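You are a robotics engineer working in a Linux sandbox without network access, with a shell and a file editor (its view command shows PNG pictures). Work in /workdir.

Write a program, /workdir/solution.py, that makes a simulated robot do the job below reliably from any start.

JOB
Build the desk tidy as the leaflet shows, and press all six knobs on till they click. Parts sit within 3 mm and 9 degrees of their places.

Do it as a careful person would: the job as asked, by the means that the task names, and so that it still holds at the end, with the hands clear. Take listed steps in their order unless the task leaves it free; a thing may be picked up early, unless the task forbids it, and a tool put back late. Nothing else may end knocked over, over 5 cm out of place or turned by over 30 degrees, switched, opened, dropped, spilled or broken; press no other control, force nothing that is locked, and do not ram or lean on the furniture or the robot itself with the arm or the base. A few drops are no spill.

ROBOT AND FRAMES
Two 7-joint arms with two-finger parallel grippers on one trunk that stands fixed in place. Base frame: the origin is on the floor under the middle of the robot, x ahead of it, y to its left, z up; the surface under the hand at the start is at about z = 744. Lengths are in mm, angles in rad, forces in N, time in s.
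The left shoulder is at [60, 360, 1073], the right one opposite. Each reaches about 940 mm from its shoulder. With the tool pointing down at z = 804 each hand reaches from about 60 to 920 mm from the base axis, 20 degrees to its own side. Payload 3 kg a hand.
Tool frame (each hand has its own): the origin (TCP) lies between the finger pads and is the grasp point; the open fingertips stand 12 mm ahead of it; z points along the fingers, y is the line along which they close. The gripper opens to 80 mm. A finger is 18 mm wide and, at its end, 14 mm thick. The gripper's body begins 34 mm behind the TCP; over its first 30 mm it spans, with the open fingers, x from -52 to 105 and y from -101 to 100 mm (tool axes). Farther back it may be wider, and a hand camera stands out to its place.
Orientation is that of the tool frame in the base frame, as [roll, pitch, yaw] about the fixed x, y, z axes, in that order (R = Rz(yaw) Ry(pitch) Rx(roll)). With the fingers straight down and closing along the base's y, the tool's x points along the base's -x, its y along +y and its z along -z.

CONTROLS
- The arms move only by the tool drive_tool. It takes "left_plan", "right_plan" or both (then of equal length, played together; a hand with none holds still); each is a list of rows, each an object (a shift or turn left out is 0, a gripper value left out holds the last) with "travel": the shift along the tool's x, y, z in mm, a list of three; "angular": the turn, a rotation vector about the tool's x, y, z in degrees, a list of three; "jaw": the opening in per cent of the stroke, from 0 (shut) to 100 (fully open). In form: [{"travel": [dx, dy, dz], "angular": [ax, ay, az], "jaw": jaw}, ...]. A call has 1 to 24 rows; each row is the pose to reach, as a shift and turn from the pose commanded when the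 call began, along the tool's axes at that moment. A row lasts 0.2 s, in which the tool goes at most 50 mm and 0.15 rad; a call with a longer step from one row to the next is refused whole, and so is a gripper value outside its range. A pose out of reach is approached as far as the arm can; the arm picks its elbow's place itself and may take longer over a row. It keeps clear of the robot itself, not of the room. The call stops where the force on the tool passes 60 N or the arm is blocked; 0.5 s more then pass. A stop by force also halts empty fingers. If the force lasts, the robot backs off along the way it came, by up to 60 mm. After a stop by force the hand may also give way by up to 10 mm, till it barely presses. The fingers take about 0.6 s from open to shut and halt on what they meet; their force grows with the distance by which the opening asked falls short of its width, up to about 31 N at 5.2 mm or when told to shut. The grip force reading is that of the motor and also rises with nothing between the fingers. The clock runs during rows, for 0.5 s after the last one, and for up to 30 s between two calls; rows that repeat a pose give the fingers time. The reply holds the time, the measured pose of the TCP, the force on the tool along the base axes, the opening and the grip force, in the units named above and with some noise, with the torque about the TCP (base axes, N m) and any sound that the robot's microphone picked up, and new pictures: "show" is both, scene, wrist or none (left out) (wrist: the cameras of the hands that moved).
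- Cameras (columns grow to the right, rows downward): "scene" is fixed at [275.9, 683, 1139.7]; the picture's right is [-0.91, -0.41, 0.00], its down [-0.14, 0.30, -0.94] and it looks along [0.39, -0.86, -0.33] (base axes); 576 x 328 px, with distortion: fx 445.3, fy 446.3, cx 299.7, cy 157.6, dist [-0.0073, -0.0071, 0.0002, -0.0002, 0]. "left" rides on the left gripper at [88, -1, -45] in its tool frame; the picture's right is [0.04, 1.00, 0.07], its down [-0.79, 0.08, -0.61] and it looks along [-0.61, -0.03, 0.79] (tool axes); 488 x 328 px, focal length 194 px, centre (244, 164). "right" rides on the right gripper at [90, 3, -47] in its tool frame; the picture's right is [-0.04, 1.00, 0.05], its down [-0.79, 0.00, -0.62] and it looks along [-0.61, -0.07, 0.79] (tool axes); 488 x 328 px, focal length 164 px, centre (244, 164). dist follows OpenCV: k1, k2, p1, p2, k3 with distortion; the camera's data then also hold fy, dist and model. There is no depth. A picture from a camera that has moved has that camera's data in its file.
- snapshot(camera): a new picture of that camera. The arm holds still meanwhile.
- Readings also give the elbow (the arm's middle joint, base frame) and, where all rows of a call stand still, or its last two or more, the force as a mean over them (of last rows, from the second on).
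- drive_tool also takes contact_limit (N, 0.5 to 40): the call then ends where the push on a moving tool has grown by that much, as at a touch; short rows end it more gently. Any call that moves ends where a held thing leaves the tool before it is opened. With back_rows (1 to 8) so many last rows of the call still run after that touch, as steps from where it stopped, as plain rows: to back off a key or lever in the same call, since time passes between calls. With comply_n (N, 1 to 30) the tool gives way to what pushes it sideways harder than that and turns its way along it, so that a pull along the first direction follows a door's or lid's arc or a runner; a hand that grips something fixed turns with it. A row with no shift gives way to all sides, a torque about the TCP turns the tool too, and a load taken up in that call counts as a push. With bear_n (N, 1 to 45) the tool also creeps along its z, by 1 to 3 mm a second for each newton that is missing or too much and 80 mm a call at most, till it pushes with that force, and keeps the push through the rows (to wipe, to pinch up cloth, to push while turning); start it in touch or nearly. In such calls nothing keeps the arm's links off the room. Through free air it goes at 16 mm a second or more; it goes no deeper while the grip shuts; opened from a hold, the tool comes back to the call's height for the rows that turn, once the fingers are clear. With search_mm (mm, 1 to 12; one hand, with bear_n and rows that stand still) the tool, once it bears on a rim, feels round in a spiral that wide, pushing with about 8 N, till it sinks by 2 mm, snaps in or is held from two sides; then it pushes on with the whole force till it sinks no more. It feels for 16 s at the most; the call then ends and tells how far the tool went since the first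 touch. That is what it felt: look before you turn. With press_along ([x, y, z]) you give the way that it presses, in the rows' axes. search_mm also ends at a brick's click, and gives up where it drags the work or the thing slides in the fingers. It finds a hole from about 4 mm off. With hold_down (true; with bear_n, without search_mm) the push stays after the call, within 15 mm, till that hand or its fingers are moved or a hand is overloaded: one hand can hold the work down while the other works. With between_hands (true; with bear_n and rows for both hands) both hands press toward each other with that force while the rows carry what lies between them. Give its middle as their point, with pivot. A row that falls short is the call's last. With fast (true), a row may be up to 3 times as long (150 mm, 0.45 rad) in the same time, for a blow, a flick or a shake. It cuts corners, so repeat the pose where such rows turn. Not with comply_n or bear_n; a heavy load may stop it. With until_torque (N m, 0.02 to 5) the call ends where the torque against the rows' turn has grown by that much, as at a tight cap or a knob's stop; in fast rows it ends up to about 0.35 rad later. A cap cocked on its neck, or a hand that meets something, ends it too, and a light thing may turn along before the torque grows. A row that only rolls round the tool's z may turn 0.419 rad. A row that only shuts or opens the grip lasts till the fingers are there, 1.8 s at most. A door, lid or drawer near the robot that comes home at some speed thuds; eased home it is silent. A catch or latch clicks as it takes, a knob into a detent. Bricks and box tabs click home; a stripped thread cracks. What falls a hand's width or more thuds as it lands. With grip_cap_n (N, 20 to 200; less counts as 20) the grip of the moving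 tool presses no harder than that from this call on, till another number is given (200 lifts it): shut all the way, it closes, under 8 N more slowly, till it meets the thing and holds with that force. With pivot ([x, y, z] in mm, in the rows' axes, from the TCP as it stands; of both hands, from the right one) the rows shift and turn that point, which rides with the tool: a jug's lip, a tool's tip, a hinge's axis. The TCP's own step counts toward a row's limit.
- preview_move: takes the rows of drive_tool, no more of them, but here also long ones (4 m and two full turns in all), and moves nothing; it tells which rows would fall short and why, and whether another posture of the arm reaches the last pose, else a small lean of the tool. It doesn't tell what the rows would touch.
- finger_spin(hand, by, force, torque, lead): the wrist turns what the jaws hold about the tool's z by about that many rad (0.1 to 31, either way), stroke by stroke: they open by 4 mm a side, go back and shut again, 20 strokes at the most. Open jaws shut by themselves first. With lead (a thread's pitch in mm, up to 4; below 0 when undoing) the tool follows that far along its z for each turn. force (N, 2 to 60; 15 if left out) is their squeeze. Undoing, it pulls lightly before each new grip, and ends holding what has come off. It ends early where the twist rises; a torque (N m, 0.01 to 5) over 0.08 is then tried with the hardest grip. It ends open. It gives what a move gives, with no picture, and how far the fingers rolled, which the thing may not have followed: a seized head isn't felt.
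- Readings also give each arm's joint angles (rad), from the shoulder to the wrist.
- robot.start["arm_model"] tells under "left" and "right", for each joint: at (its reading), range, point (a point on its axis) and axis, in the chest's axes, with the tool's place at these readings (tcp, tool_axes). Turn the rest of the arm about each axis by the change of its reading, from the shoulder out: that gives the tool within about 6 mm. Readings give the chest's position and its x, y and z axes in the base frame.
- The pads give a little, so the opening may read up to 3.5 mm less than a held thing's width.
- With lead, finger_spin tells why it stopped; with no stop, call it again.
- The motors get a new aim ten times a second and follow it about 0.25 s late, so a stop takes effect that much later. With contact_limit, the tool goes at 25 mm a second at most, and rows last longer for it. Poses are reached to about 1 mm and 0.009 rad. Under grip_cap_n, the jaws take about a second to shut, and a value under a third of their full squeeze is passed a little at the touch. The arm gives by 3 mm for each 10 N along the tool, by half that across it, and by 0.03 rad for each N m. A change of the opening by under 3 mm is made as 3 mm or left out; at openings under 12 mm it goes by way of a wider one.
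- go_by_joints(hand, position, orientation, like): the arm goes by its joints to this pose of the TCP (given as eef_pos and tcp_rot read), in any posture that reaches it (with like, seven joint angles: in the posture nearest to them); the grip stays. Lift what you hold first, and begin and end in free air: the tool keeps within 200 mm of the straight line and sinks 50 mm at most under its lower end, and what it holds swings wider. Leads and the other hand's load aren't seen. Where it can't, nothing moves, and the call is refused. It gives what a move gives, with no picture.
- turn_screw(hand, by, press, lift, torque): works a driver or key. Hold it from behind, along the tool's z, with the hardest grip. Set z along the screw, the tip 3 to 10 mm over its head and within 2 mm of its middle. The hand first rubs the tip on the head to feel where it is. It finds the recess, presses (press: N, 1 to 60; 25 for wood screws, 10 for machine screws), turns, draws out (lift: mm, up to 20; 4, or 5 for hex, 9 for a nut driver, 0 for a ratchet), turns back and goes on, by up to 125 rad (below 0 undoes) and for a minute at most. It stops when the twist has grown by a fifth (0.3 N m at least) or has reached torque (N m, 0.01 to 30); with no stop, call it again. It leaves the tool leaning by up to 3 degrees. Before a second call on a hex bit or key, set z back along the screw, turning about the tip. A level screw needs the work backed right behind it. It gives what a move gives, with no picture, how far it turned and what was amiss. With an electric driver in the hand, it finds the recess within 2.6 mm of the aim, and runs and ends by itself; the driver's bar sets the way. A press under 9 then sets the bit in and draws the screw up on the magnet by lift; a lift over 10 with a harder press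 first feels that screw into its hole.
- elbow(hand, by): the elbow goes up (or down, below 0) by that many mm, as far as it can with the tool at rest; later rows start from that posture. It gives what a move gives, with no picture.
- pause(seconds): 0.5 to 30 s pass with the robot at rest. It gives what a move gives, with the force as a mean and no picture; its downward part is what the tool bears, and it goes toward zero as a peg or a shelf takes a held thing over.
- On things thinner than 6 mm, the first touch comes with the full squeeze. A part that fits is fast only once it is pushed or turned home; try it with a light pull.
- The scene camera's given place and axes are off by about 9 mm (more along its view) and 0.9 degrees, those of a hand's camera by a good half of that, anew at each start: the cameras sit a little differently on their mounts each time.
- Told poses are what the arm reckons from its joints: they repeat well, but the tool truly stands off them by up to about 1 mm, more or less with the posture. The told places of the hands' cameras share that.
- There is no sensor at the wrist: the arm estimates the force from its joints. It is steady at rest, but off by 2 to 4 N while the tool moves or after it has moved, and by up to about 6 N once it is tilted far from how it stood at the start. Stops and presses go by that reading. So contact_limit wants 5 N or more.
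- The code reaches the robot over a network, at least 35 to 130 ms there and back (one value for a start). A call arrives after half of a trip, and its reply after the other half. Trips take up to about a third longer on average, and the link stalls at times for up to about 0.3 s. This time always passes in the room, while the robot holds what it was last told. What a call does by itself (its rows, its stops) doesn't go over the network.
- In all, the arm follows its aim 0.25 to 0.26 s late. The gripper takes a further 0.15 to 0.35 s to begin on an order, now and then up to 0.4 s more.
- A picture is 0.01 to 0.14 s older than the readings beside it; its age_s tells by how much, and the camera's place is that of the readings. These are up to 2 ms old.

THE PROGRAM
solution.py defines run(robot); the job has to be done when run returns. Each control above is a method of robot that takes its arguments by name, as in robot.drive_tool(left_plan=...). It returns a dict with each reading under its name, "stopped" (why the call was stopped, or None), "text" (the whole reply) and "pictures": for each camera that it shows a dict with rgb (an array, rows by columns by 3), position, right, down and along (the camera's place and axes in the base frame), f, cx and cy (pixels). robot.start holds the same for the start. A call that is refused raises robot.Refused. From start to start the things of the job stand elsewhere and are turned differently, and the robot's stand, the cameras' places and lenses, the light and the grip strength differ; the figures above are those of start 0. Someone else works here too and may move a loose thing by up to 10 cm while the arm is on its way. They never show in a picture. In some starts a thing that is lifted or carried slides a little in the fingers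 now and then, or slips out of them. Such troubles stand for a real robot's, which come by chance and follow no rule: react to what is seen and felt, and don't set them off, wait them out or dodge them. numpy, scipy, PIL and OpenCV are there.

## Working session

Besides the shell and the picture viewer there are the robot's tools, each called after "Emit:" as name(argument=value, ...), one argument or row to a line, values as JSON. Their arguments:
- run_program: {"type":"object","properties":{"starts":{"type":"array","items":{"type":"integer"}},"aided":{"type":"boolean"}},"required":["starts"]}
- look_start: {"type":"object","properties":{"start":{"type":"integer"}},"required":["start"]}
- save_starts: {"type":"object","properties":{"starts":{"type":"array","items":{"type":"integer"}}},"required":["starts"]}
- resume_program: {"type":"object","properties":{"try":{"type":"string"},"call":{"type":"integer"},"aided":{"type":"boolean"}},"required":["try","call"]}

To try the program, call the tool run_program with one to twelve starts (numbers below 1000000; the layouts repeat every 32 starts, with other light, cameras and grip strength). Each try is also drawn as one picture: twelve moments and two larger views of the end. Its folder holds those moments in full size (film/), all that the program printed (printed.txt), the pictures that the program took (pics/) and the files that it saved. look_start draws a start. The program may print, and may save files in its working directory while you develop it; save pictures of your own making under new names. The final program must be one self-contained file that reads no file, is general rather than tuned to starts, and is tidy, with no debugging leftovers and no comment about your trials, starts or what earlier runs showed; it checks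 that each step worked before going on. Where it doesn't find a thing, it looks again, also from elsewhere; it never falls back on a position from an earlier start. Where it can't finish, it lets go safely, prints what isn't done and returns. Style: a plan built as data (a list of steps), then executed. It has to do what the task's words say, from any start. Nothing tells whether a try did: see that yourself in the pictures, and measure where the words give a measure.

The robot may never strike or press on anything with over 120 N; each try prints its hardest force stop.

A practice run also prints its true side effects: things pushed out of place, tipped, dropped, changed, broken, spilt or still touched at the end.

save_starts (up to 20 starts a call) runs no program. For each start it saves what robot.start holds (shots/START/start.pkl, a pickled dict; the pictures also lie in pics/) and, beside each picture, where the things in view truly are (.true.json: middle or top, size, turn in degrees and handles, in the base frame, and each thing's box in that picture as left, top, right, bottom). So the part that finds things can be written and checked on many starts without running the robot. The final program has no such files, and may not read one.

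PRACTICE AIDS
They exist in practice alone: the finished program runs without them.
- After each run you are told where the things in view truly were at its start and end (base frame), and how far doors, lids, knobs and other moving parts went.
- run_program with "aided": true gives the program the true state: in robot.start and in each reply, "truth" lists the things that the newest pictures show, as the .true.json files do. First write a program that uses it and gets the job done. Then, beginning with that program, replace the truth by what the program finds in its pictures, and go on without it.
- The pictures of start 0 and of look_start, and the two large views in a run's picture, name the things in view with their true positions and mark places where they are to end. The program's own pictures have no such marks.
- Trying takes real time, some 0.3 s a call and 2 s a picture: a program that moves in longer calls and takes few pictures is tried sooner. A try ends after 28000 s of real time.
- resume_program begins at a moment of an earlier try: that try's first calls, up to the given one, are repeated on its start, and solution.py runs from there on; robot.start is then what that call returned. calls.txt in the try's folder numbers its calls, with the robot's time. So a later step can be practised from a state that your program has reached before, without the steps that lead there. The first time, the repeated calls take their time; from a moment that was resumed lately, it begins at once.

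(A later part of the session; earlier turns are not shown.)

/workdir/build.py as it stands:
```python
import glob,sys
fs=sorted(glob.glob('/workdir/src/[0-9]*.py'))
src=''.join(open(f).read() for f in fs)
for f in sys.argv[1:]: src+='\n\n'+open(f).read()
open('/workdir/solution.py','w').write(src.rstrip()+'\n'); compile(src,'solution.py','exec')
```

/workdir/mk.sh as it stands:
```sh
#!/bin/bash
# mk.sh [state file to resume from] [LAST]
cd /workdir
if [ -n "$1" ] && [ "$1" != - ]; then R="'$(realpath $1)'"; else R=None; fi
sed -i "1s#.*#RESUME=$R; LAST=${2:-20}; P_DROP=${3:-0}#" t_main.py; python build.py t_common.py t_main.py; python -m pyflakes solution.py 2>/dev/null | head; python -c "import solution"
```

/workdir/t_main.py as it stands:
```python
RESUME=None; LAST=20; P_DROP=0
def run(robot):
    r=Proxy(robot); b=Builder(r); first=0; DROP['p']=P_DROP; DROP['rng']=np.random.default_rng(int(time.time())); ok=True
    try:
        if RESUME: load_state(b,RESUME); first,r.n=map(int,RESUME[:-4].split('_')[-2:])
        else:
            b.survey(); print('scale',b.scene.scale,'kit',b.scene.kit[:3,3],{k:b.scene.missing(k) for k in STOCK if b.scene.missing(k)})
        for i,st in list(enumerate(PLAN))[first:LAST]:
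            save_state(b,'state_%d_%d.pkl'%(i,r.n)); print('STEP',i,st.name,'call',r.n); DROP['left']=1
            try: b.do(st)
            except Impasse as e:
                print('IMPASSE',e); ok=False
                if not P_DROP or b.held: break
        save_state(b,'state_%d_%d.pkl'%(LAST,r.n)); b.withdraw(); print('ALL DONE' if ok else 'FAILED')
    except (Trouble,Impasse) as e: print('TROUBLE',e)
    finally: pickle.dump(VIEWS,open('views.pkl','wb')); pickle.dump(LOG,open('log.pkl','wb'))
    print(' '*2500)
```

Emit:
run_program(
  starts=[1001,1002,1003,1004,1005,1006,1007,1008,1009,1010,1011,1012],
)

```text
start 1001: the program ran to its end; ended at 2394 s after 1005 calls; force stops 2, the hardest at 60 N; side effects: none; picture: runs/031_start1001/film.png
truly, at the start (base frame, mm): grooved post middle [448.0, 82.0, 782.0], turned 96.0 degrees; grooved post middle [533.0, 166.0, 792.0], turned 82.0 degrees; grooved post middle [625.0, 405.0, 792.0], turned 42.0 degrees; grooved post middle [480.0, 9.0, 782.0], turned -73.0 degrees; grooved post middle [716.0, -155.0, 792.0], turned 148.0 degrees; grooved post middle [764.0, 207.0, 768.0], turned -172.0 degrees; teal tidy panel middle [596.0, 282.0, 793.0], turned -75.0 degrees; teal tidy panel middle [651.0, 296.0, 793.0], turned -75.0 degrees; yellow tidy panel middle [631.0, -79.0, 792.0], turned -75.0 degrees; yellow tidy panel middle [741.0, -51.0, 792.0], turned 105.0 degrees; orange tidy panel middle [541.0, 268.0, 786.0], turned 105.0 degrees; purple divider middle [486.0, 253.0, 786.0], turned -75.0 degrees; pink tidy panel middle [576.0, -94.0, 779.0], turned 105.0 degrees; pink tidy panel middle [686.0, -65.0, 779.0], turned 105.0 degrees; raspberry knob middle [403.0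, 256.0, 753.0], turned -162.0 degrees; raspberry knob middle [557.0, 403.0, 762.0], turned -164.0 degrees
truly, at the end (base frame, mm): grooved post middle [600.0, 94.0, 803.0], turned 107.0 degrees; grooved post middle [664.0, 113.0, 803.0], turned 106.0 degrees; grooved post middle [645.0, 177.0, 803.0], turned 17.0 degrees; grooved post middle [582.0, 158.0, 803.0], turned -73.0 degrees; grooved post middle [683.0, 50.0, 803.0], turned 107.0 degrees; grooved post middle [620.0, 31.0, 803.0], turned -161.0 degrees; teal tidy panel middle [655.0, 144.0, 802.0], turned -73.0 degrees; teal tidy panel middle [674.0, 81.0, 802.0], turned -73.0 degrees; yellow tidy panel middle [614.0, 167.0, 801.0], turned 16.0 degrees; yellow tidy panel middle [651.0, 41.0, 801.0], turned 16.0 degrees; orange tidy panel middle [633.0, 104.0, 795.0], turned 16.0 degrees; purple divider middle [642.0, 72.0, 786.0], turned -73.0 degrees; pink tidy panel middle [591.0, 126.0, 787.0], turned 106.0 degrees; pink tidy panel middle [610.0, 63.0, 787.0], turned 107.0 degrees; raspberry knob middle [620.0, 31.0, 849.0], turned 109.0 degrees; raspberry knob middle [645.0, 176.0, 849.0], turned -132.0 degrees
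back middle post: the post part had to be drawn into the open
back middle post: the post part had to be drawn into the open
back middle post: the post part had to be drawn into the open
back middle post: the post part had to be drawn into the open
back left post: the post part had to be drawn into the open
back left post: the post part had to be drawn into the open
back left post: the post part had to be drawn into the open
back left post: the post part had to be drawn into the open
back right post: the post part had to be drawn into the open
back right post: the post part had to be drawn into the open
back right post: the post part had to be drawn into the open
back right post: the post part had to be drawn into the open
back right post: the post part is not where it was
front middle post: the post part had to be drawn into the open
front middle post: the post part had to be drawn into the open
front middle post: the post part had to be drawn into the open
front middle post: the post part had to be drawn into the open
left teal back panel: the teal part is not where it was
back left knob: the knob part is not where it was
front middle knob: the knob part cannot be reached: the fingers met something
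The desk tidy is built and all six knobs have clicked.

start 1002: the program ran to its end; ended at 918 s after 567 calls; force stops 0; side effects: none; picture: runs/031_start1002/film.png
truly, at the start (base frame, mm): grooved post middle [516.0, 502.0, 755.0], turned -159.0 degrees; grooved post middle [603.0, 521.0, 755.0], turned 65.0 degrees; grooved post middle [708.0, 451.0, 793.0], turned 81.0 degrees; grooved post middle [508.0, 100.0, 783.0], turned 26.0 degrees; grooved post middle [691.0, -146.0, 793.0], turned 87.0 degrees; grooved post middle [830.0, -145.0, 793.0], turned 118.0 degrees; teal tidy panel middle [663.0, -40.0, 794.0], turned -80.0 degrees; teal tidy panel middle [720.0, -31.0, 794.0], turned 100.0 degrees; yellow tidy panel middle [602.0, 321.0, 793.0], turned 100.0 degrees; yellow tidy panel middle [606.0, -50.0, 793.0], turned 100.0 degrees; orange tidy panel middle [545.0, 311.0, 788.0], turned 100.0 degrees; purple divider middle [777.0, -21.0, 787.0], turned 100.0 degrees; pink tidy panel middle [659.0, 330.0, 780.0], turned -80.0 degrees; pink tidy panel middle [716.0, 340.0, 780.0], turned 100.0 degrees; raspberry knob middle [495.0, 182.0, 753.0], turned -17.0 degrees; raspberry knob middle [528.0, -16.0, 753.0], turned 68.0 degrees
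truly, at the end (base frame, mm): grooved post middle [665.0, 214.0, 805.0], turned -81.0 degrees; grooved post middle [687.0, 80.0, 805.0], turned 105.0 degrees; grooved post middle [743.0, 158.0, 805.0], turned 10.0 degrees; grooved post middle [754.0, 92.0, 805.0], turned 9.0 degrees; grooved post middle [676.0, 146.0, 805.0], turned 9.0 degrees; grooved post middle [731.0, 225.0, 805.0], turned 99.0 degrees; teal tidy panel middle [737.0, 191.0, 803.0], turned -80.0 degrees; teal tidy panel middle [748.0, 124.0, 803.0], turned 100.0 degrees; yellow tidy panel middle [721.0, 87.0, 802.0], turned 9.0 degrees; yellow tidy panel middle [698.0, 219.0, 802.0], turned 10.0 degrees; orange tidy panel middle [709.0, 152.0, 796.0], turned -170.0 degrees; purple divider middle [715.0, 119.0, 787.0], turned 100.0 degrees; pink tidy panel middle [671.0, 180.0, 789.0], turned -80.0 degrees; pink tidy panel middle [681.0, 113.0, 789.0], turned 99.0 degrees; raspberry knob middle [676.0, 147.0, 852.0], turned 27.0 degrees; raspberry knob middle [687.0, 80.0, 852.0], turned -121.0 degrees
purple divider: it does not go in
The desk tidy is built and all six knobs have clicked.

start 1003: the program ran to its end; ended at 873 s after 554 calls; force stops 0; side effects: none; picture: runs/031_start1003/film.png
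truly, at the start (base frame, mm): grooved post middle [527.0, 153.0, 798.0], turned -170.0 degrees; grooved post middle [529.0, 24.0, 798.0], turned -167.0 degrees; grooved post middle [746.0, 274.0, 787.0], turned 8.0 degrees; grooved post middle [523.0, -286.0, 798.0], turned 51.0 degrees; grooved post middle [720.0, -434.0, 787.0], turned -141.0 degrees; grooved post middle [820.0, -128.0, 787.0], turned -72.0 degrees; teal tidy panel middle [635.0, -265.0, 799.0], turned 92.0 degrees; teal tidy panel middle [755.0, -261.0, 799.0], turned 92.0 degrees; yellow tidy panel middle [742.0, 119.0, 798.0], turned -88.0 degrees; yellow tidy panel middle [695.0, -263.0, 798.0], turned 92.0 degrees; orange tidy panel middle [562.0, 113.0, 792.0], turned 92.0 degrees; purple divider middle [576.0, -267.0, 791.0], turned 92.0 degrees; pink tidy panel middle [622.0, 115.0, 784.0], turned -88.0 degrees; pink tidy panel middle [682.0, 117.0, 784.0], turned 92.0 degrees; raspberry knob middle [576.0, 38.0, 767.0], turned 136.0 degrees; raspberry knob middle [622.0, -194.0, 767.0], turned 138.0 degrees
truly, at the end (base frame, mm): grooved post middle [674.0, -73.0, 810.0], turned 179.0 degrees; grooved post middle [742.0, 0.0, 810.0], turned -179.0 degrees; grooved post middle [747.0, -140.0, 810.0], turned 90.0 degrees; grooved post middle [677.0, -142.0, 810.0], turned 96.0 degrees; grooved post middle [672.0, -3.0, 810.0], turned -177.0 degrees; grooved post middle [744.0, -70.0, 810.0], turned -88.0 degrees; teal tidy panel middle [744.0, -34.0, 808.0], turned 92.0 degrees; teal tidy panel middle [746.0, -105.0, 808.0], turned 92.0 degrees; yellow tidy panel middle [712.0, -141.0, 807.0], turned 2.0 degrees; yellow tidy panel middle [707.0, -1.0, 807.0], turned 3.0 degrees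; orange tidy panel middle [710.0, -71.0, 801.0], turned 3.0 degrees; purple divider middle [711.0, -106.0, 791.0], turned 92.0 degrees; pink tidy panel middle [674.0, -38.0, 793.0], turned -88.0 degrees; pink tidy panel middle [675.0, -108.0, 793.0], turned 92.0 degrees; raspberry knob middle [742.0, 0.0, 859.0], turned 125.0 degrees; raspberry knob middle [744.0, -70.0, 859.0], turned 152.0 degrees
front middle knob: the knob part is not where it was
The desk tidy is built and all six knobs have clicked.

start 1004: the program ran to its end; ended at 1017 s after 617 calls; force stops 0; side effects: none; picture: runs/031_start1004/film.png
truly, at the start (base frame, mm): grooved post middle [546.0, 30.0, 780.0], turned -120.0 degrees; grooved post middle [554.0, 311.0, 741.0], turned -174.0 degrees; grooved post middle [860.0, -29.0, 741.0], turned -87.0 degrees; grooved post middle [529.0, -40.0, 780.0], turned -89.0 degrees; grooved post middle [579.0, -399.0, 780.0], turned 161.0 degrees; grooved post middle [907.0, -328.0, 741.0], turned -39.0 degrees; teal tidy panel middle [749.0, 128.0, 781.0], turned 94.0 degrees; teal tidy panel middle [775.0, -248.0, 781.0], turned 94.0 degrees; yellow tidy panel middle [571.0, 116.0, 780.0], turned -86.0 degrees; yellow tidy panel middle [597.0, -260.0, 780.0], turned -86.0 degrees; orange tidy panel middle [631.0, 120.0, 774.0], turned -86.0 degrees; purple divider middle [715.0, -252.0, 773.0], turned -86.0 degrees; pink tidy panel middle [656.0, -256.0, 766.0], turned 94.0 degrees; pink tidy panel middle [690.0, 124.0, 766.0], turned 94.0 degrees; raspberry knob middle [542.0, 82.0, 749.0], turned 61.0 degrees; raspberry knob middle [607.0, -187.0, 749.0], turned 105.0 degrees
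truly, at the end (base frame, mm): grooved post middle [757.0, -59.0, 792.0], turned -176.0 degrees; grooved post middle [683.0, 6.0, 792.0], turned 4.0 degrees; grooved post middle [688.0, -64.0, 792.0], turned 96.0 degrees; grooved post middle [752.0, 10.0, 792.0], turned -175.0 degrees; grooved post middle [693.0, -133.0, 792.0], turned 93.0 degrees; grooved post middle [762.0, -128.0, 792.0], turned 97.0 degrees; teal tidy panel middle [755.0, -25.0, 790.0], turned 94.0 degrees; teal tidy panel middle [759.0, -93.0, 790.0], turned 93.0 degrees; yellow tidy panel middle [718.0, 8.0, 789.0], turned 3.0 degrees; yellow tidy panel middle [727.0, -131.0, 789.0], turned 4.0 degrees; orange tidy panel middle [723.0, -61.0, 783.0], turned -176.0 degrees; purple divider middle [725.0, -96.0, 773.0], turned -86.0 degrees; pink tidy panel middle [685.0, -30.0, 775.0], turned 94.0 degrees; pink tidy panel middle [690.0, -99.0, 775.0], turned 94.0 degrees; raspberry knob middle [688.0, -64.0, 840.0], turned 13.0 degrees; raspberry knob middle [752.0, 10.0, 840.0], turned 50.0 degrees
back left post: the post part is not where it was
front right post: the post part slipped out of the fingers
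The desk tidy is built and all six knobs have clicked.

start 1005: the program ran to its end; ended at 853 s after 499 calls; force stops 0; side effects: tidy panel on the floor; picture: runs/031_start1005/film.png
truly, at the start (base frame, mm): grooved post middle [474.0, 290.0, 797.0], turned 118.0 degrees; grooved post middle [440.0, 157.0, 787.0], turned 99.0 degrees; grooved post middle [790.0, 278.0, 760.0], turned 91.0 degrees; grooved post middle [505.0, -146.0, 797.0], turned 10.0 degrees; grooved post middle [510.0, -201.0, 797.0], turned -116.0 degrees; grooved post middle [710.0, -283.0, 787.0], turned -38.0 degrees; teal tidy panel middle [567.0, 214.0, 798.0], turned -85.0 degrees; teal tidy panel middle [653.0, -139.0, 798.0], turned 95.0 degrees; yellow tidy panel middle [511.0, 210.0, 797.0], turned 95.0 degrees; yellow tidy panel middle [710.0, -134.0, 797.0], turned 95.0 degrees; orange tidy panel middle [680.0, 224.0, 791.0], turned 95.0 degrees; purple divider middle [540.0, -148.0, 791.0], turned 95.0 degrees; pink tidy panel middle [597.0, -144.0, 784.0], turned 95.0 degrees; pink tidy panel middle [624.0, 219.0, 784.0], turned -85.0 degrees; raspberry knob middle [458.0, 357.0, 757.0], turned -19.0 degrees; raspberry knob middle [485.0, 69.0, 767.0], turned 153.0 degrees
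truly, at the end (base frame, mm): grooved post middle [619.0, 105.0, 808.0], turned 96.0 degrees; grooved post middle [624.0, 39.0, 808.0], turned 95.0 degrees; grooved post middle [690.0, 45.0, 808.0], turned -175.0 degrees; grooved post middle [684.0, 111.0, 808.0], turned 4.0 degrees; grooved post middle [630.0, -27.0, 808.0], turned 94.0 degrees; grooved post middle [696.0, -21.0, 808.0], turned -84.0 degrees; teal tidy panel middle [687.0, 78.0, 807.0], turned -85.0 degrees; teal tidy panel middle [693.0, 12.0, 807.0], turned 95.0 degrees; yellow tidy panel middle [651.0, 109.0, 806.0], turned 5.0 degrees; yellow tidy panel middle [663.0, -25.0, 806.0], turned 5.0 degrees; orange tidy panel middle [680.0, 224.0, 791.0], turned 95.0 degrees; pink tidy panel middle [597.0, -144.0, 784.0], turned 95.0 degrees; pink tidy panel middle [624.0, 219.0, 784.0], turned -85.0 degrees; raspberry knob middle [458.0, 357.0, 757.0], turned -19.0 degrees; raspberry knob middle [485.0, 69.0, 767.0], turned 153.0 degrees; raspberry knob middle [443.0, 212.0, 757.0], turned -45.0 degrees
purple divider: it does not go in
purple divider: it does not go in
purple divider: it does not go in
purple divider: it has slid in the fingers
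purple divider: the purple part slipped out of the fingers
Stopped: no part for it is to be seen. Not done: purple divider, orange middle panel, left pink front panel, right pink front panel, back middle knob, back left knob, back right knob, front middle knob, front right knob, front left knob.

start 1006: the program ran to its end; ended at 1025 s after 651 calls; force stops 0; side effects: none; picture: runs/031_start1006/film.png
truly, at the start (base frame, mm): grooved post middle [596.0, 200.0, 793.0], turned -114.0 degrees; grooved post middle [715.0, 173.0, 793.0], turned -45.0 degrees; grooved post middle [792.0, -191.0, 783.0], turned 14.0 degrees; grooved post middle [495.0, -162.0, 793.0], turned -159.0 degrees; grooved post middle [523.0, -437.0, 783.0], turned -69.0 degrees; grooved post middle [643.0, -461.0, 783.0], turned 90.0 degrees; teal tidy panel middle [776.0, 42.0, 794.0], turned 75.0 degrees; teal tidy panel middle [628.0, -295.0, 794.0], turned 75.0 degrees; yellow tidy panel middle [517.0, -265.0, 793.0], turned 75.0 degrees; yellow tidy panel middle [572.0, -280.0, 793.0], turned 75.0 degrees; orange tidy panel middle [720.0, 57.0, 788.0], turned 75.0 degrees; purple divider middle [683.0, -309.0, 787.0], turned 75.0 degrees; pink tidy panel middle [665.0, 71.0, 780.0], turned 75.0 degrees; pink tidy panel middle [609.0, 86.0, 780.0], turned 75.0 degrees; raspberry knob middle [586.0, 126.0, 763.0], turned 88.0 degrees; raspberry knob middle [589.0, -103.0, 763.0], turned 18.0 degrees
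truly, at the end (base frame, mm): grooved post middle [678.0, -50.0, 805.0], turned 164.0 degrees; grooved post middle [709.0, -197.0, 805.0], turned -15.0 degrees; grooved post middle [726.0, -132.0, 805.0], turned -15.0 degrees; grooved post middle [743.0, -67.0, 805.0], turned -16.0 degrees; grooved post middle [644.0, -179.0, 805.0], turned -12.0 degrees; grooved post middle [661.0, -115.0, 805.0], turned -16.0 degrees; teal tidy panel middle [718.0, -164.0, 803.0], turned 75.0 degrees; teal tidy panel middle [734.0, -99.0, 803.0], turned 76.0 degrees; yellow tidy panel middle [711.0, -58.0, 802.0], turned -14.0 degrees; yellow tidy panel middle [677.0, -188.0, 802.0], turned -15.0 degrees; orange tidy panel middle [694.0, -123.0, 796.0], turned -15.0 degrees; purple divider middle [685.0, -155.0, 787.0], turned 76.0 degrees; pink tidy panel middle [652.0, -146.0, 789.0], turned 75.0 degrees; pink tidy panel middle [669.0, -82.0, 789.0], turned 75.0 degrees; raspberry knob middle [661.0, -115.0, 851.0], turned 39.0 degrees; raspberry knob middle [726.0, -132.0, 851.0], turned 112.0 degrees
front left post: it has slid in the fingers
left yellow side panel: it has slid in the fingers
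front middle knob: the knob part slipped out of the fingers
The desk tidy is built and all six knobs have clicked.

start 1007: the program ran to its end; ended at 935 s after 564 calls; force stops 0; side effects: none; picture: runs/031_start1007/film.png
truly, at the start (base frame, mm): grooved post middle [491.0, 82.0, 785.0], turned -60.0 degrees; grooved post middle [513.0, -5.0, 785.0], turned -163.0 degrees; grooved post middle [743.0, 245.0, 785.0], turned -7.0 degrees; grooved post middle [450.0, -280.0, 774.0], turned -93.0 degrees; grooved post middle [450.0, -102.0, 774.0], turned 93.0 degrees; grooved post middle [700.0, -318.0, 785.0], turned -49.0 degrees; teal tidy panel middle [652.0, 162.0, 786.0], turned -91.0 degrees; teal tidy panel middle [648.0, -213.0, 786.0], turned 89.0 degrees; yellow tidy panel middle [711.0, 162.0, 785.0], turned 89.0 degrees; yellow tidy panel middle [529.0, -212.0, 785.0], turned 89.0 degrees; orange tidy panel middle [707.0, -213.0, 779.0], turned -91.0 degrees; purple divider middle [592.0, 163.0, 778.0], turned 89.0 degrees; pink tidy panel middle [588.0, -212.0, 771.0], turned 89.0 degrees; pink tidy panel middle [533.0, 164.0, 771.0], turned 89.0 degrees; raspberry knob middle [624.0, 325.0, 743.0], turned -99.0 degrees; raspberry knob middle [539.0, -64.0, 754.0], turned 84.0 degrees
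truly, at the end (base frame, mm): grooved post middle [635.0, -25.0, 796.0], turned -90.0 degrees; grooved post middle [705.0, 43.0, 796.0], turned 179.0 degrees; grooved post middle [704.0, -26.0, 796.0], turned 89.0 degrees; grooved post middle [636.0, 44.0, 796.0], turned 89.0 degrees; grooved post middle [634.0, -94.0, 796.0], turned 89.0 degrees; grooved post middle [703.0, -95.0, 796.0], turned -91.0 degrees; teal tidy panel middle [704.0, 8.0, 795.0], turned -90.0 degrees; teal tidy panel middle [704.0, -61.0, 795.0], turned 89.0 degrees; yellow tidy panel middle [668.0, -95.0, 794.0], turned -1.0 degrees; yellow tidy panel middle [670.0, 43.0, 794.0], turned 0.0 degrees; orange tidy panel middle [669.0, -25.0, 788.0], turned 179.0 degrees; purple divider middle [669.0, -60.0, 778.0], turned 89.0 degrees; pink tidy panel middle [635.0, -59.0, 780.0], turned 89.0 degrees; pink tidy panel middle [635.0, 10.0, 780.0], turned 90.0 degrees; raspberry knob middle [634.0, -94.0, 844.0], turned -127.0 degrees; raspberry knob middle [704.0, -26.0, 844.0], turned 17.0 degrees
The desk tidy is built and all six knobs have clicked.

start 1008: the program ran to its end; ended at 3262 s after 1336 calls; force stops 0; side effects: tidy board was pushed out of place; picture: runs/031_start1008/film.png
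truly, at the start (base frame, mm): grooved post middle [571.0, 207.0, 785.0], turned -67.0 degrees; grooved post middle [493.0, 75.0, 795.0], turned -40.0 degrees; grooved post middle [727.0, 23.0, 795.0], turned 179.0 degrees; grooved post middle [506.0, -484.0, 785.0], turned 83.0 degrees; grooved post middle [511.0, -133.0, 795.0], turned -174.0 degrees; grooved post middle [675.0, -510.0, 785.0], turned -15.0 degrees; teal tidy panel middle [694.0, 12.0, 796.0], turned 84.0 degrees; teal tidy panel middle [528.0, 29.0, 796.0], turned 84.0 degrees; yellow tidy panel middle [638.0, 17.0, 795.0], turned 84.0 degrees; yellow tidy panel middle [491.0, -321.0, 795.0], turned -96.0 degrees; orange tidy panel middle [583.0, 23.0, 790.0], turned 84.0 degrees; purple divider middle [656.0, -338.0, 789.0], turned -96.0 degrees; pink tidy panel middle [601.0, -332.0, 782.0], turned -96.0 degrees; pink tidy panel middle [546.0, -326.0, 782.0], turned -96.0 degrees; raspberry knob middle [422.0, -174.0, 756.0], turned -13.0 degrees; raspberry knob middle [555.0, -204.0, 766.0], turned -159.0 degrees
truly, at the end (base frame, mm): grooved post middle [648.0, -174.0, 806.0], turned -94.0 degrees; grooved post middle [644.0, -238.0, 806.0], turned -94.0 degrees; grooved post middle [709.0, -243.0, 806.0], turned 176.0 degrees; grooved post middle [640.0, -303.0, 806.0], turned 86.0 degrees; grooved post middle [713.0, -178.0, 806.0], turned 173.0 degrees; grooved post middle [704.0, -307.0, 806.0], turned -94.0 degrees; teal tidy panel middle [710.0, -210.0, 805.0], turned 86.0 degrees; teal tidy panel middle [662.0, -197.0, 804.0], turned 86.0 degrees; yellow tidy panel middle [643.0, -70.0, 775.0], turned 3.0 degrees; yellow tidy panel middle [536.0, -411.0, 795.0], turned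 -94.0 degrees; orange tidy panel middle [616.0, -56.0, 790.0], turned 86.0 degrees; purple divider middle [700.0, -419.0, 789.0], turned -94.0 degrees; pink tidy panel middle [648.0, -418.0, 782.0], turned -94.0 degrees; pink tidy panel middle [592.0, -415.0, 782.0], turned -94.0 degrees; raspberry knob middle [422.0, -174.0, 756.0], turned -13.0 degrees; raspberry knob middle [604.0, -297.0, 766.0], turned -160.0 degrees
front middle post: the post part slipped out of the fingers
left teal back panel: the teal part is not where it was
right teal back panel: the teal part is not where it was
right teal back panel: the teal part is not where it was
right teal back panel: the teal part is not where it was
right teal back panel: the teal part is not where it was
right teal back panel: the teal part is not where it was
right teal back panel: the teal part is not where it was
right teal back panel: the teal part is not where it was
right teal back panel: the teal part is not where it was
right teal back panel: the teal part is not where it was
right teal back panel: the teal part is not where it was
right teal back panel: the teal part is not where it was
right teal back panel: the teal part is not where it was
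right teal back panel: the teal part is not where it was
left yellow side panel: the yellow part is not where it was
left yellow side panel: the yellow part is not on its seat
left yellow side panel: the yellow part had to be drawn into the open
Stopped: no part for it is to be seen. Not done: left yellow side panel, right yellow side panel, purple divider, orange middle panel, left pink front panel, right pink front panel, back middle knob, back left knob, back right knob, front middle knob, front right knob, front left knob.

start 1009: the program ran to its end; ended at 1057 s after 657 calls; force stops 0; side effects: none; picture: runs/031_start1009/film.png
truly, at the start (base frame, mm): grooved post middle [404.0, 273.0, 777.0], turned 2.0 degrees; grooved post middle [504.0, 49.0, 787.0], turned 37.0 degrees; grooved post middle [692.0, 355.0, 787.0], turned -159.0 degrees; grooved post middle [516.0, -149.0, 777.0], turned 83.0 degrees; grooved post middle [563.0, -249.0, 787.0], turned 122.0 degrees; grooved post middle [838.0, -134.0, 777.0], turned -157.0 degrees; teal tidy panel middle [757.0, -120.0, 788.0], turned 104.0 degrees; teal tidy panel middle [701.0, -133.0, 788.0], turned 103.0 degrees; yellow tidy panel middle [504.0, 196.0, 787.0], turned 103.0 degrees; yellow tidy panel middle [589.0, -160.0, 787.0], turned 103.0 degrees; orange tidy panel middle [617.0, 223.0, 781.0], turned 103.0 degrees; purple divider middle [645.0, -147.0, 780.0], turned 103.0 degrees; pink tidy panel middle [560.0, 209.0, 774.0], turned 103.0 degrees; pink tidy panel middle [673.0, 236.0, 774.0], turned -77.0 degrees; raspberry knob middle [600.0, 331.0, 757.0], turned -8.0 degrees; raspberry knob middle [454.0, 85.0, 747.0], turned 25.0 degrees
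truly, at the end (base frame, mm): grooved post middle [629.0, 106.0, 799.0], turned 14.0 degrees; grooved post middle [694.0, 122.0, 799.0], turned -166.0 degrees; grooved post middle [726.0, -9.0, 799.0], turned -166.0 degrees; grooved post middle [645.0, 41.0, 799.0], turned -76.0 degrees; grooved post middle [661.0, -25.0, 799.0], turned 104.0 degrees; grooved post middle [710.0, 56.0, 799.0], turned -76.0 degrees; teal tidy panel middle [718.0, 23.0, 797.0], turned 103.0 degrees; teal tidy panel middle [702.0, 90.0, 797.0], turned 103.0 degrees; yellow tidy panel middle [661.0, 115.0, 796.0], turned 14.0 degrees; yellow tidy panel middle [693.0, -17.0, 796.0], turned 13.0 degrees; orange tidy panel middle [678.0, 48.0, 790.0], turned -167.0 degrees; purple divider middle [686.0, 16.0, 780.0], turned 104.0 degrees; pink tidy panel middle [637.0, 74.0, 782.0], turned 104.0 degrees; pink tidy panel middle [653.0, 7.0, 782.0], turned -77.0 degrees; raspberry knob middle [695.0, 122.0, 845.0], turned -50.0 degrees; raspberry knob middle [645.0, 41.0, 845.0], turned -137.0 degrees
back left post: it has slid in the fingers
front right post: the post part slipped out of the fingers
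left teal back panel: the teal part slipped out of the fingers
left yellow side panel: it has slid in the fingers
The desk tidy is built and all six knobs have clicked.

start 1010: the program ran to its end; ended at 886 s after 536 calls; force stops 0; side effects: none; picture: runs/031_start1010/film.png
truly, at the start (base frame, mm): grooved post middle [428.0, -191.0, 787.0], turned -157.0 degrees; grooved post middle [364.0, -79.0, 777.0], turned 112.0 degrees; grooved post middle [713.0, 54.0, 777.0], turned -150.0 degrees; grooved post middle [367.0, -455.0, 787.0], turned 168.0 degrees; grooved post middle [521.0, -569.0, 749.0], turned -13.0 degrees; grooved post middle [586.0, -479.0, 787.0], turned 5.0 degrees; teal tidy panel middle [451.0, 16.0, 788.0], turned -98.0 degrees; teal tidy panel middle [517.0, -366.0, 788.0], turned -97.0 degrees; yellow tidy panel middle [567.0, 0.0, 787.0], turned -98.0 degrees; yellow tidy panel middle [575.0, -374.0, 787.0], turned 82.0 degrees; orange tidy panel middle [625.0, -7.0, 781.0], turned -98.0 degrees; purple divider middle [509.0, 8.0, 780.0], turned -98.0 degrees; pink tidy panel middle [401.0, -351.0, 774.0], turned 82.0 degrees; pink tidy panel middle [459.0, -358.0, 774.0], turned 82.0 degrees; raspberry knob middle [468.0, 118.0, 757.0], turned -145.0 degrees; raspberry knob middle [537.0, 122.0, 757.0], turned -102.0 degrees
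truly, at the end (base frame, mm): grooved post middle [596.0, -190.0, 799.0], turned -8.0 degrees; grooved post middle [528.0, -180.0, 799.0], turned -98.0 degrees; grooved post middle [605.0, -123.0, 799.0], turned 174.0 degrees; grooved post middle [537.0, -113.0, 799.0], turned 168.0 degrees; grooved post middle [519.0, -248.0, 799.0], turned -99.0 degrees; grooved post middle [586.0, -258.0, 799.0], turned -8.0 degrees; teal tidy panel middle [601.0, -156.0, 797.0], turned -98.0 degrees; teal tidy panel middle [591.0, -224.0, 797.0], turned -98.0 degrees; yellow tidy panel middle [572.0, -119.0, 796.0], turned -8.0 degrees; yellow tidy panel middle [553.0, -253.0, 796.0], turned -7.0 degrees; orange tidy panel middle [562.0, -185.0, 790.0], turned -8.0 degrees; purple divider middle [557.0, -219.0, 780.0], turned -98.0 degrees; pink tidy panel middle [533.0, -147.0, 782.0], turned 83.0 degrees; pink tidy panel middle [524.0, -214.0, 782.0], turned 82.0 degrees; raspberry knob middle [586.0, -257.0, 846.0], turned -167.0 degrees; raspberry knob middle [605.0, -122.0, 846.0], turned -126.0 degrees
The desk tidy is built and all six knobs have clicked.

start 1011: the program ran to its end; ended at 953 s after 554 calls; force stops 1, the hardest at 60 N; side effects: none; picture: runs/031_start1011/film.png
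truly, at the start (base frame, mm): grooved post middle [603.0, 276.0, 781.0], turned 78.0 degrees; grooved post middle [521.0, 352.0, 770.0], turned 72.0 degrees; grooved post middle [767.0, -21.0, 770.0], turned 108.0 degrees; grooved post middle [433.0, -315.0, 781.0], turned -143.0 degrees; grooved post middle [454.0, -285.0, 781.0], turned -42.0 degrees; grooved post middle [660.0, -415.0, 742.0], turned 167.0 degrees; teal tidy panel middle [597.0, 185.0, 782.0], turned -96.0 degrees; teal tidy panel middle [538.0, 192.0, 782.0], turned -96.0 degrees; yellow tidy panel middle [716.0, 173.0, 781.0], turned -96.0 degrees; yellow tidy panel middle [616.0, -198.0, 781.0], turned -96.0 degrees; orange tidy panel middle [657.0, 179.0, 775.0], turned 84.0 degrees; purple divider middle [497.0, -185.0, 774.0], turned -96.0 degrees; pink tidy panel middle [676.0, -204.0, 767.0], turned -96.0 degrees; pink tidy panel middle [557.0, -191.0, 767.0], turned 84.0 degrees; raspberry knob middle [435.0, -78.0, 739.0], turned 131.0 degrees; raspberry knob middle [625.0, 348.0, 739.0], turned 11.0 degrees
truly, at the end (base frame, mm): grooved post middle [699.0, 54.0, 793.0], turned 172.0 degrees; grooved post middle [630.0, 62.0, 793.0], turned 84.0 degrees; grooved post middle [692.0, -15.0, 793.0], turned -97.0 degrees; grooved post middle [614.0, -77.0, 793.0], turned -6.0 degrees; grooved post middle [622.0, -7.0, 793.0], turned 84.0 degrees; grooved post middle [683.0, -85.0, 793.0], turned 84.0 degrees; teal tidy panel middle [687.0, -50.0, 791.0], turned -97.0 degrees; teal tidy panel middle [696.0, 20.0, 791.0], turned -96.0 degrees; yellow tidy panel middle [649.0, -81.0, 790.0], turned -7.0 degrees; yellow tidy panel middle [665.0, 58.0, 790.0], turned -5.0 degrees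; orange tidy panel middle [657.0, -11.0, 784.0], turned 174.0 degrees; purple divider middle [653.0, -46.0, 774.0], turned -96.0 degrees; pink tidy panel middle [618.0, -42.0, 776.0], turned -96.0 degrees; pink tidy panel middle [625.0, 27.0, 776.0], turned 83.0 degrees; raspberry knob middle [699.0, 54.0, 841.0], turned 53.0 degrees; raspberry knob middle [614.0, -77.0, 841.0], turned -11.0 degrees
left pink front panel: it has slid in the fingers
left pink front panel: it has slid in the fingers
The desk tidy is built and all six knobs have clicked.

start 1012: the program ran to its end; ended at 1076 s after 633 calls; force stops 0; side effects: none; picture: runs/031_start1012/film.png
truly, at the start (base frame, mm): grooved post middle [418.0, 176.0, 796.0], turned -6.0 degrees; grooved post middle [476.0, 291.0, 796.0], turned -15.0 degrees; grooved post middle [601.0, 373.0, 785.0], turned -131.0 degrees; grooved post middle [501.0, -343.0, 785.0], turned 126.0 degrees; grooved post middle [494.0, -249.0, 796.0], turned -129.0 degrees; grooved post middle [651.0, -358.0, 757.0], turned 2.0 degrees; teal tidy panel middle [630.0, 216.0, 797.0], turned 97.0 degrees; teal tidy panel middle [676.0, -152.0, 797.0], turned -83.0 degrees; yellow tidy panel middle [514.0, 201.0, 796.0], turned 97.0 degrees; yellow tidy panel middle [618.0, -159.0, 796.0], turned -83.0 degrees; orange tidy panel middle [502.0, -174.0, 790.0], turned 97.0 degrees; purple divider middle [572.0, 208.0, 789.0], turned -83.0 degrees; pink tidy panel middle [560.0, -166.0, 782.0], turned -83.0 degrees; pink tidy panel middle [456.0, 194.0, 782.0], turned 97.0 degrees; raspberry knob middle [437.0, 63.0, 765.0], turned -1.0 degrees; raspberry knob middle [458.0, -21.0, 765.0], turned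 122.0 degrees
truly, at the end (base frame, mm): grooved post middle [649.0, 31.0, 807.0], turned -82.0 degrees; grooved post middle [657.0, -36.0, 807.0], turned -82.0 degrees; grooved post middle [640.0, 99.0, 807.0], turned -173.0 degrees; grooved post middle [572.0, 90.0, 807.0], turned -174.0 degrees; grooved post middle [581.0, 23.0, 807.0], turned 97.0 degrees; grooved post middle [589.0, -45.0, 807.0], turned -173.0 degrees; teal tidy panel middle [653.0, -2.0, 806.0], turned 96.0 degrees; teal tidy panel middle [644.0, 66.0, 806.0], turned -83.0 degrees; yellow tidy panel middle [607.0, 95.0, 805.0], turned 7.0 degrees; yellow tidy panel middle [623.0, -41.0, 805.0], turned 8.0 degrees; orange tidy panel middle [614.0, 27.0, 799.0], turned -174.0 degrees; purple divider middle [619.0, -7.0, 789.0], turned -83.0 degrees; pink tidy panel middle [585.0, -11.0, 791.0], turned -82.0 degrees; pink tidy panel middle [576.0, 56.0, 791.0], turned 97.0 degrees; raspberry knob middle [640.0, 99.0, 855.0], turned -48.0 degrees; raspberry knob middle [648.0, 32.0, 855.0], turned -118.0 degrees
front right post: it does not go in
left yellow side panel: it has slid in the fingers
right pink front panel: it has slid in the fingers
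back middle knob: the knob part slipped out of the fingers
The desk tidy is built and all six knobs have clicked.
```

View /workdir/runs/031_start1008/film.png

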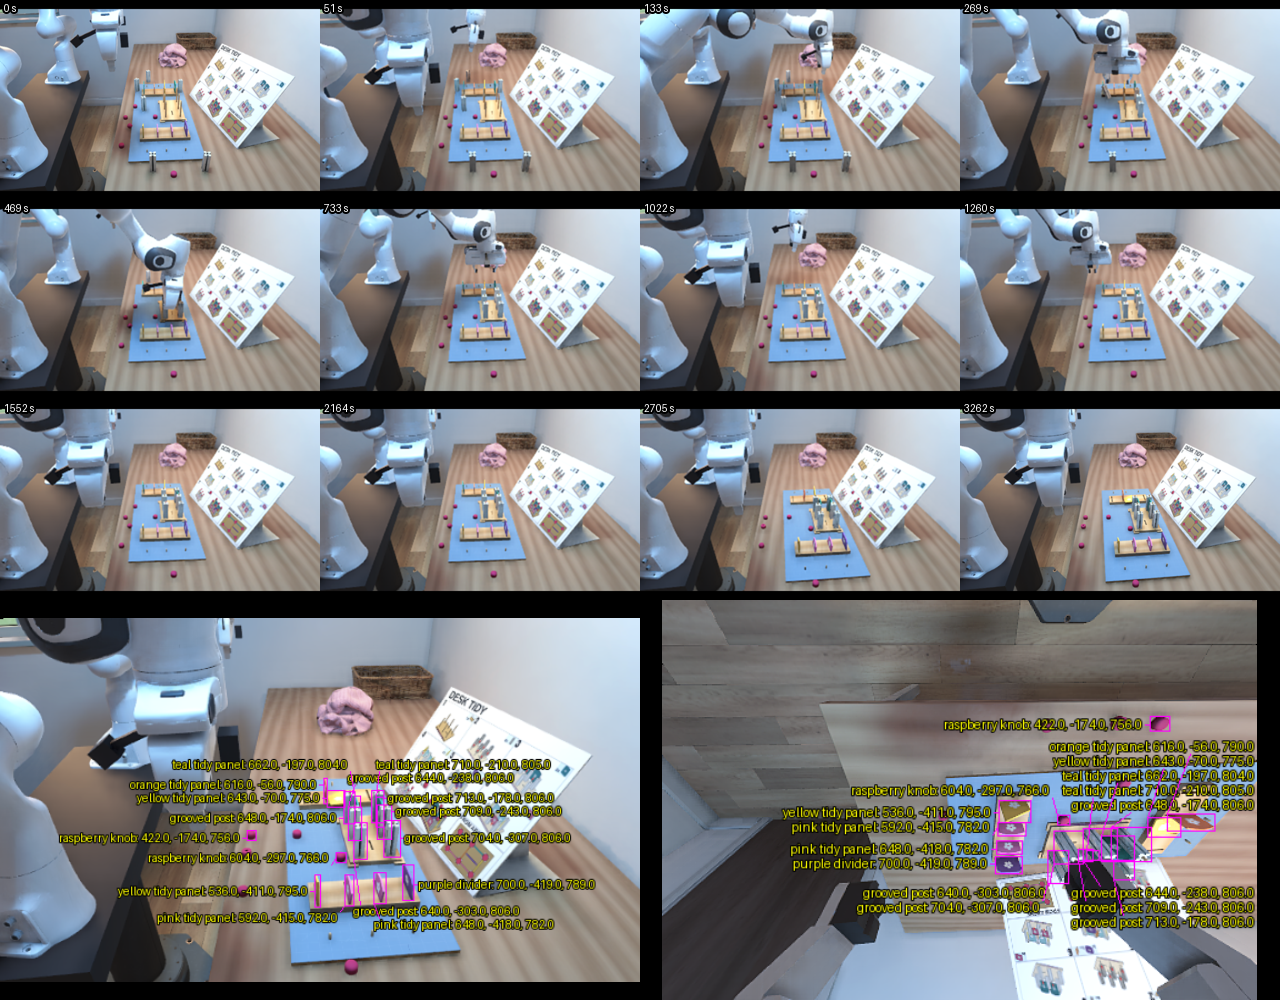

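View /workdir/runs/031_start1005/film.png

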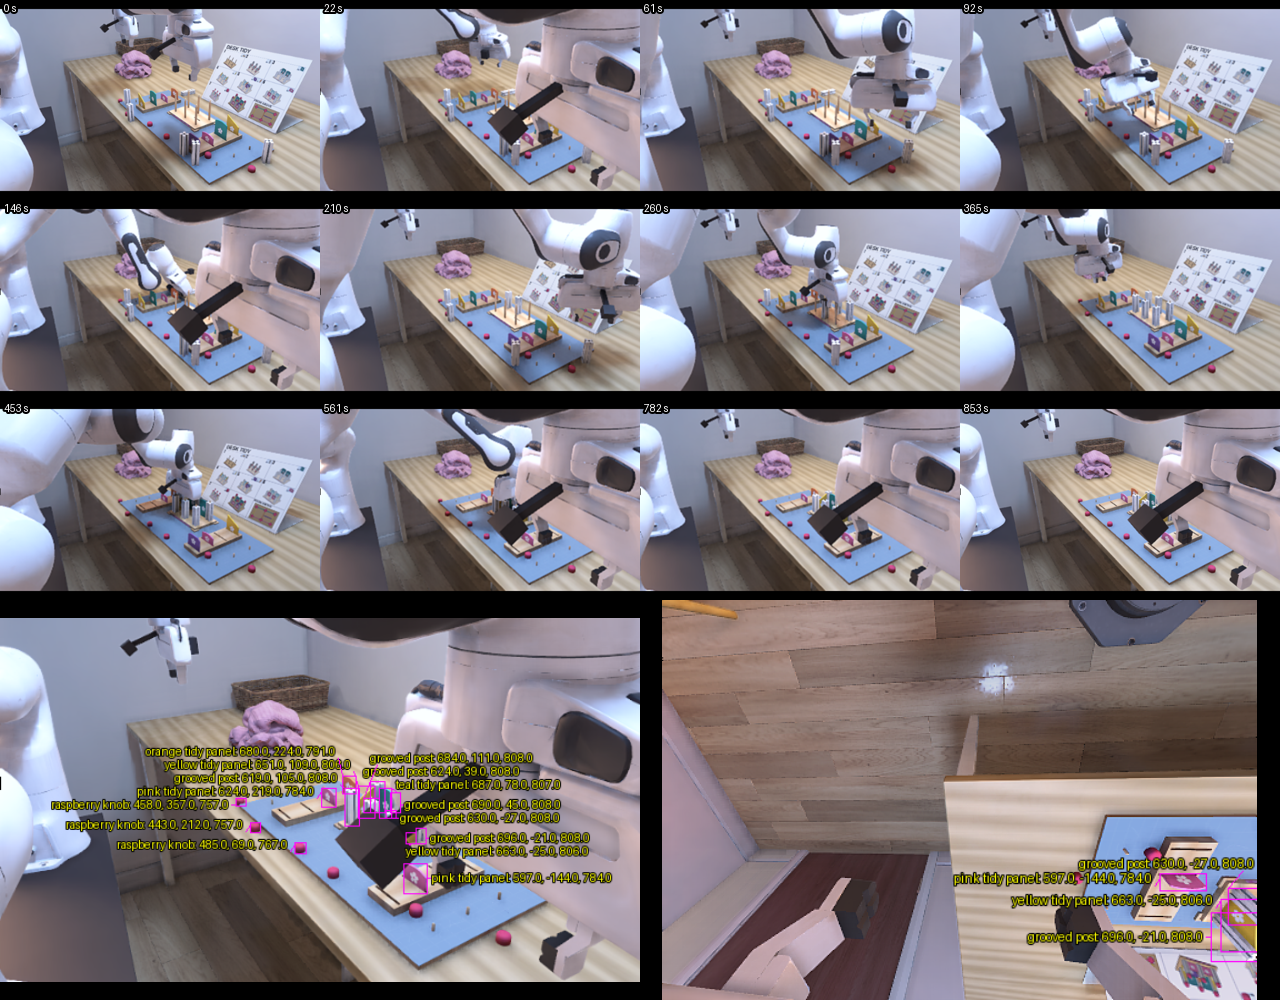

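```bash
cd /workdir; ls runs/031_start1008 runs/031_start1008/film; ls runs/031_start1008/pics | wc -l; ls runs/031_start1008/pics | head -5; sed -n 195,200p runs/031_start1008/calls.txt | cut -c1-250
```

```text
runs/031_start1008:
calls.txt
film
film.png
pics
printed.txt
solution.py

runs/031_start1008/film:
00_0s.png
01_51s.png
02_133s.png
03_269s.png
04_469s.png
05_733s.png
06_1022s.png
07_1260s.png
08_1552s.png
09_2164s.png
10_2705s.png
11_3262s.png
990
000_left.json
000_left.png
000_right.json
000_right.png
000_scene.json
195 364.4 s snapshot
196 399.8 s drive_tool
197 400.5 s drive_tool
198 402.1 s drive_tool
199 402.1 s snapshot
200 404.5 s drive_tool
```

```bash
cd /workdir && cp solution.py solution_031.py && ./mk.sh - 2>&1 | grep -v pyflakes; tail -3 solution.py
```

```text
    except (Trouble,Impasse) as e: print('TROUBLE',e)
    finally: pickle.dump(VIEWS,open('views.pkl','wb')); pickle.dump(LOG,open('log.pkl','wb'))
    print(' '*2500)
```

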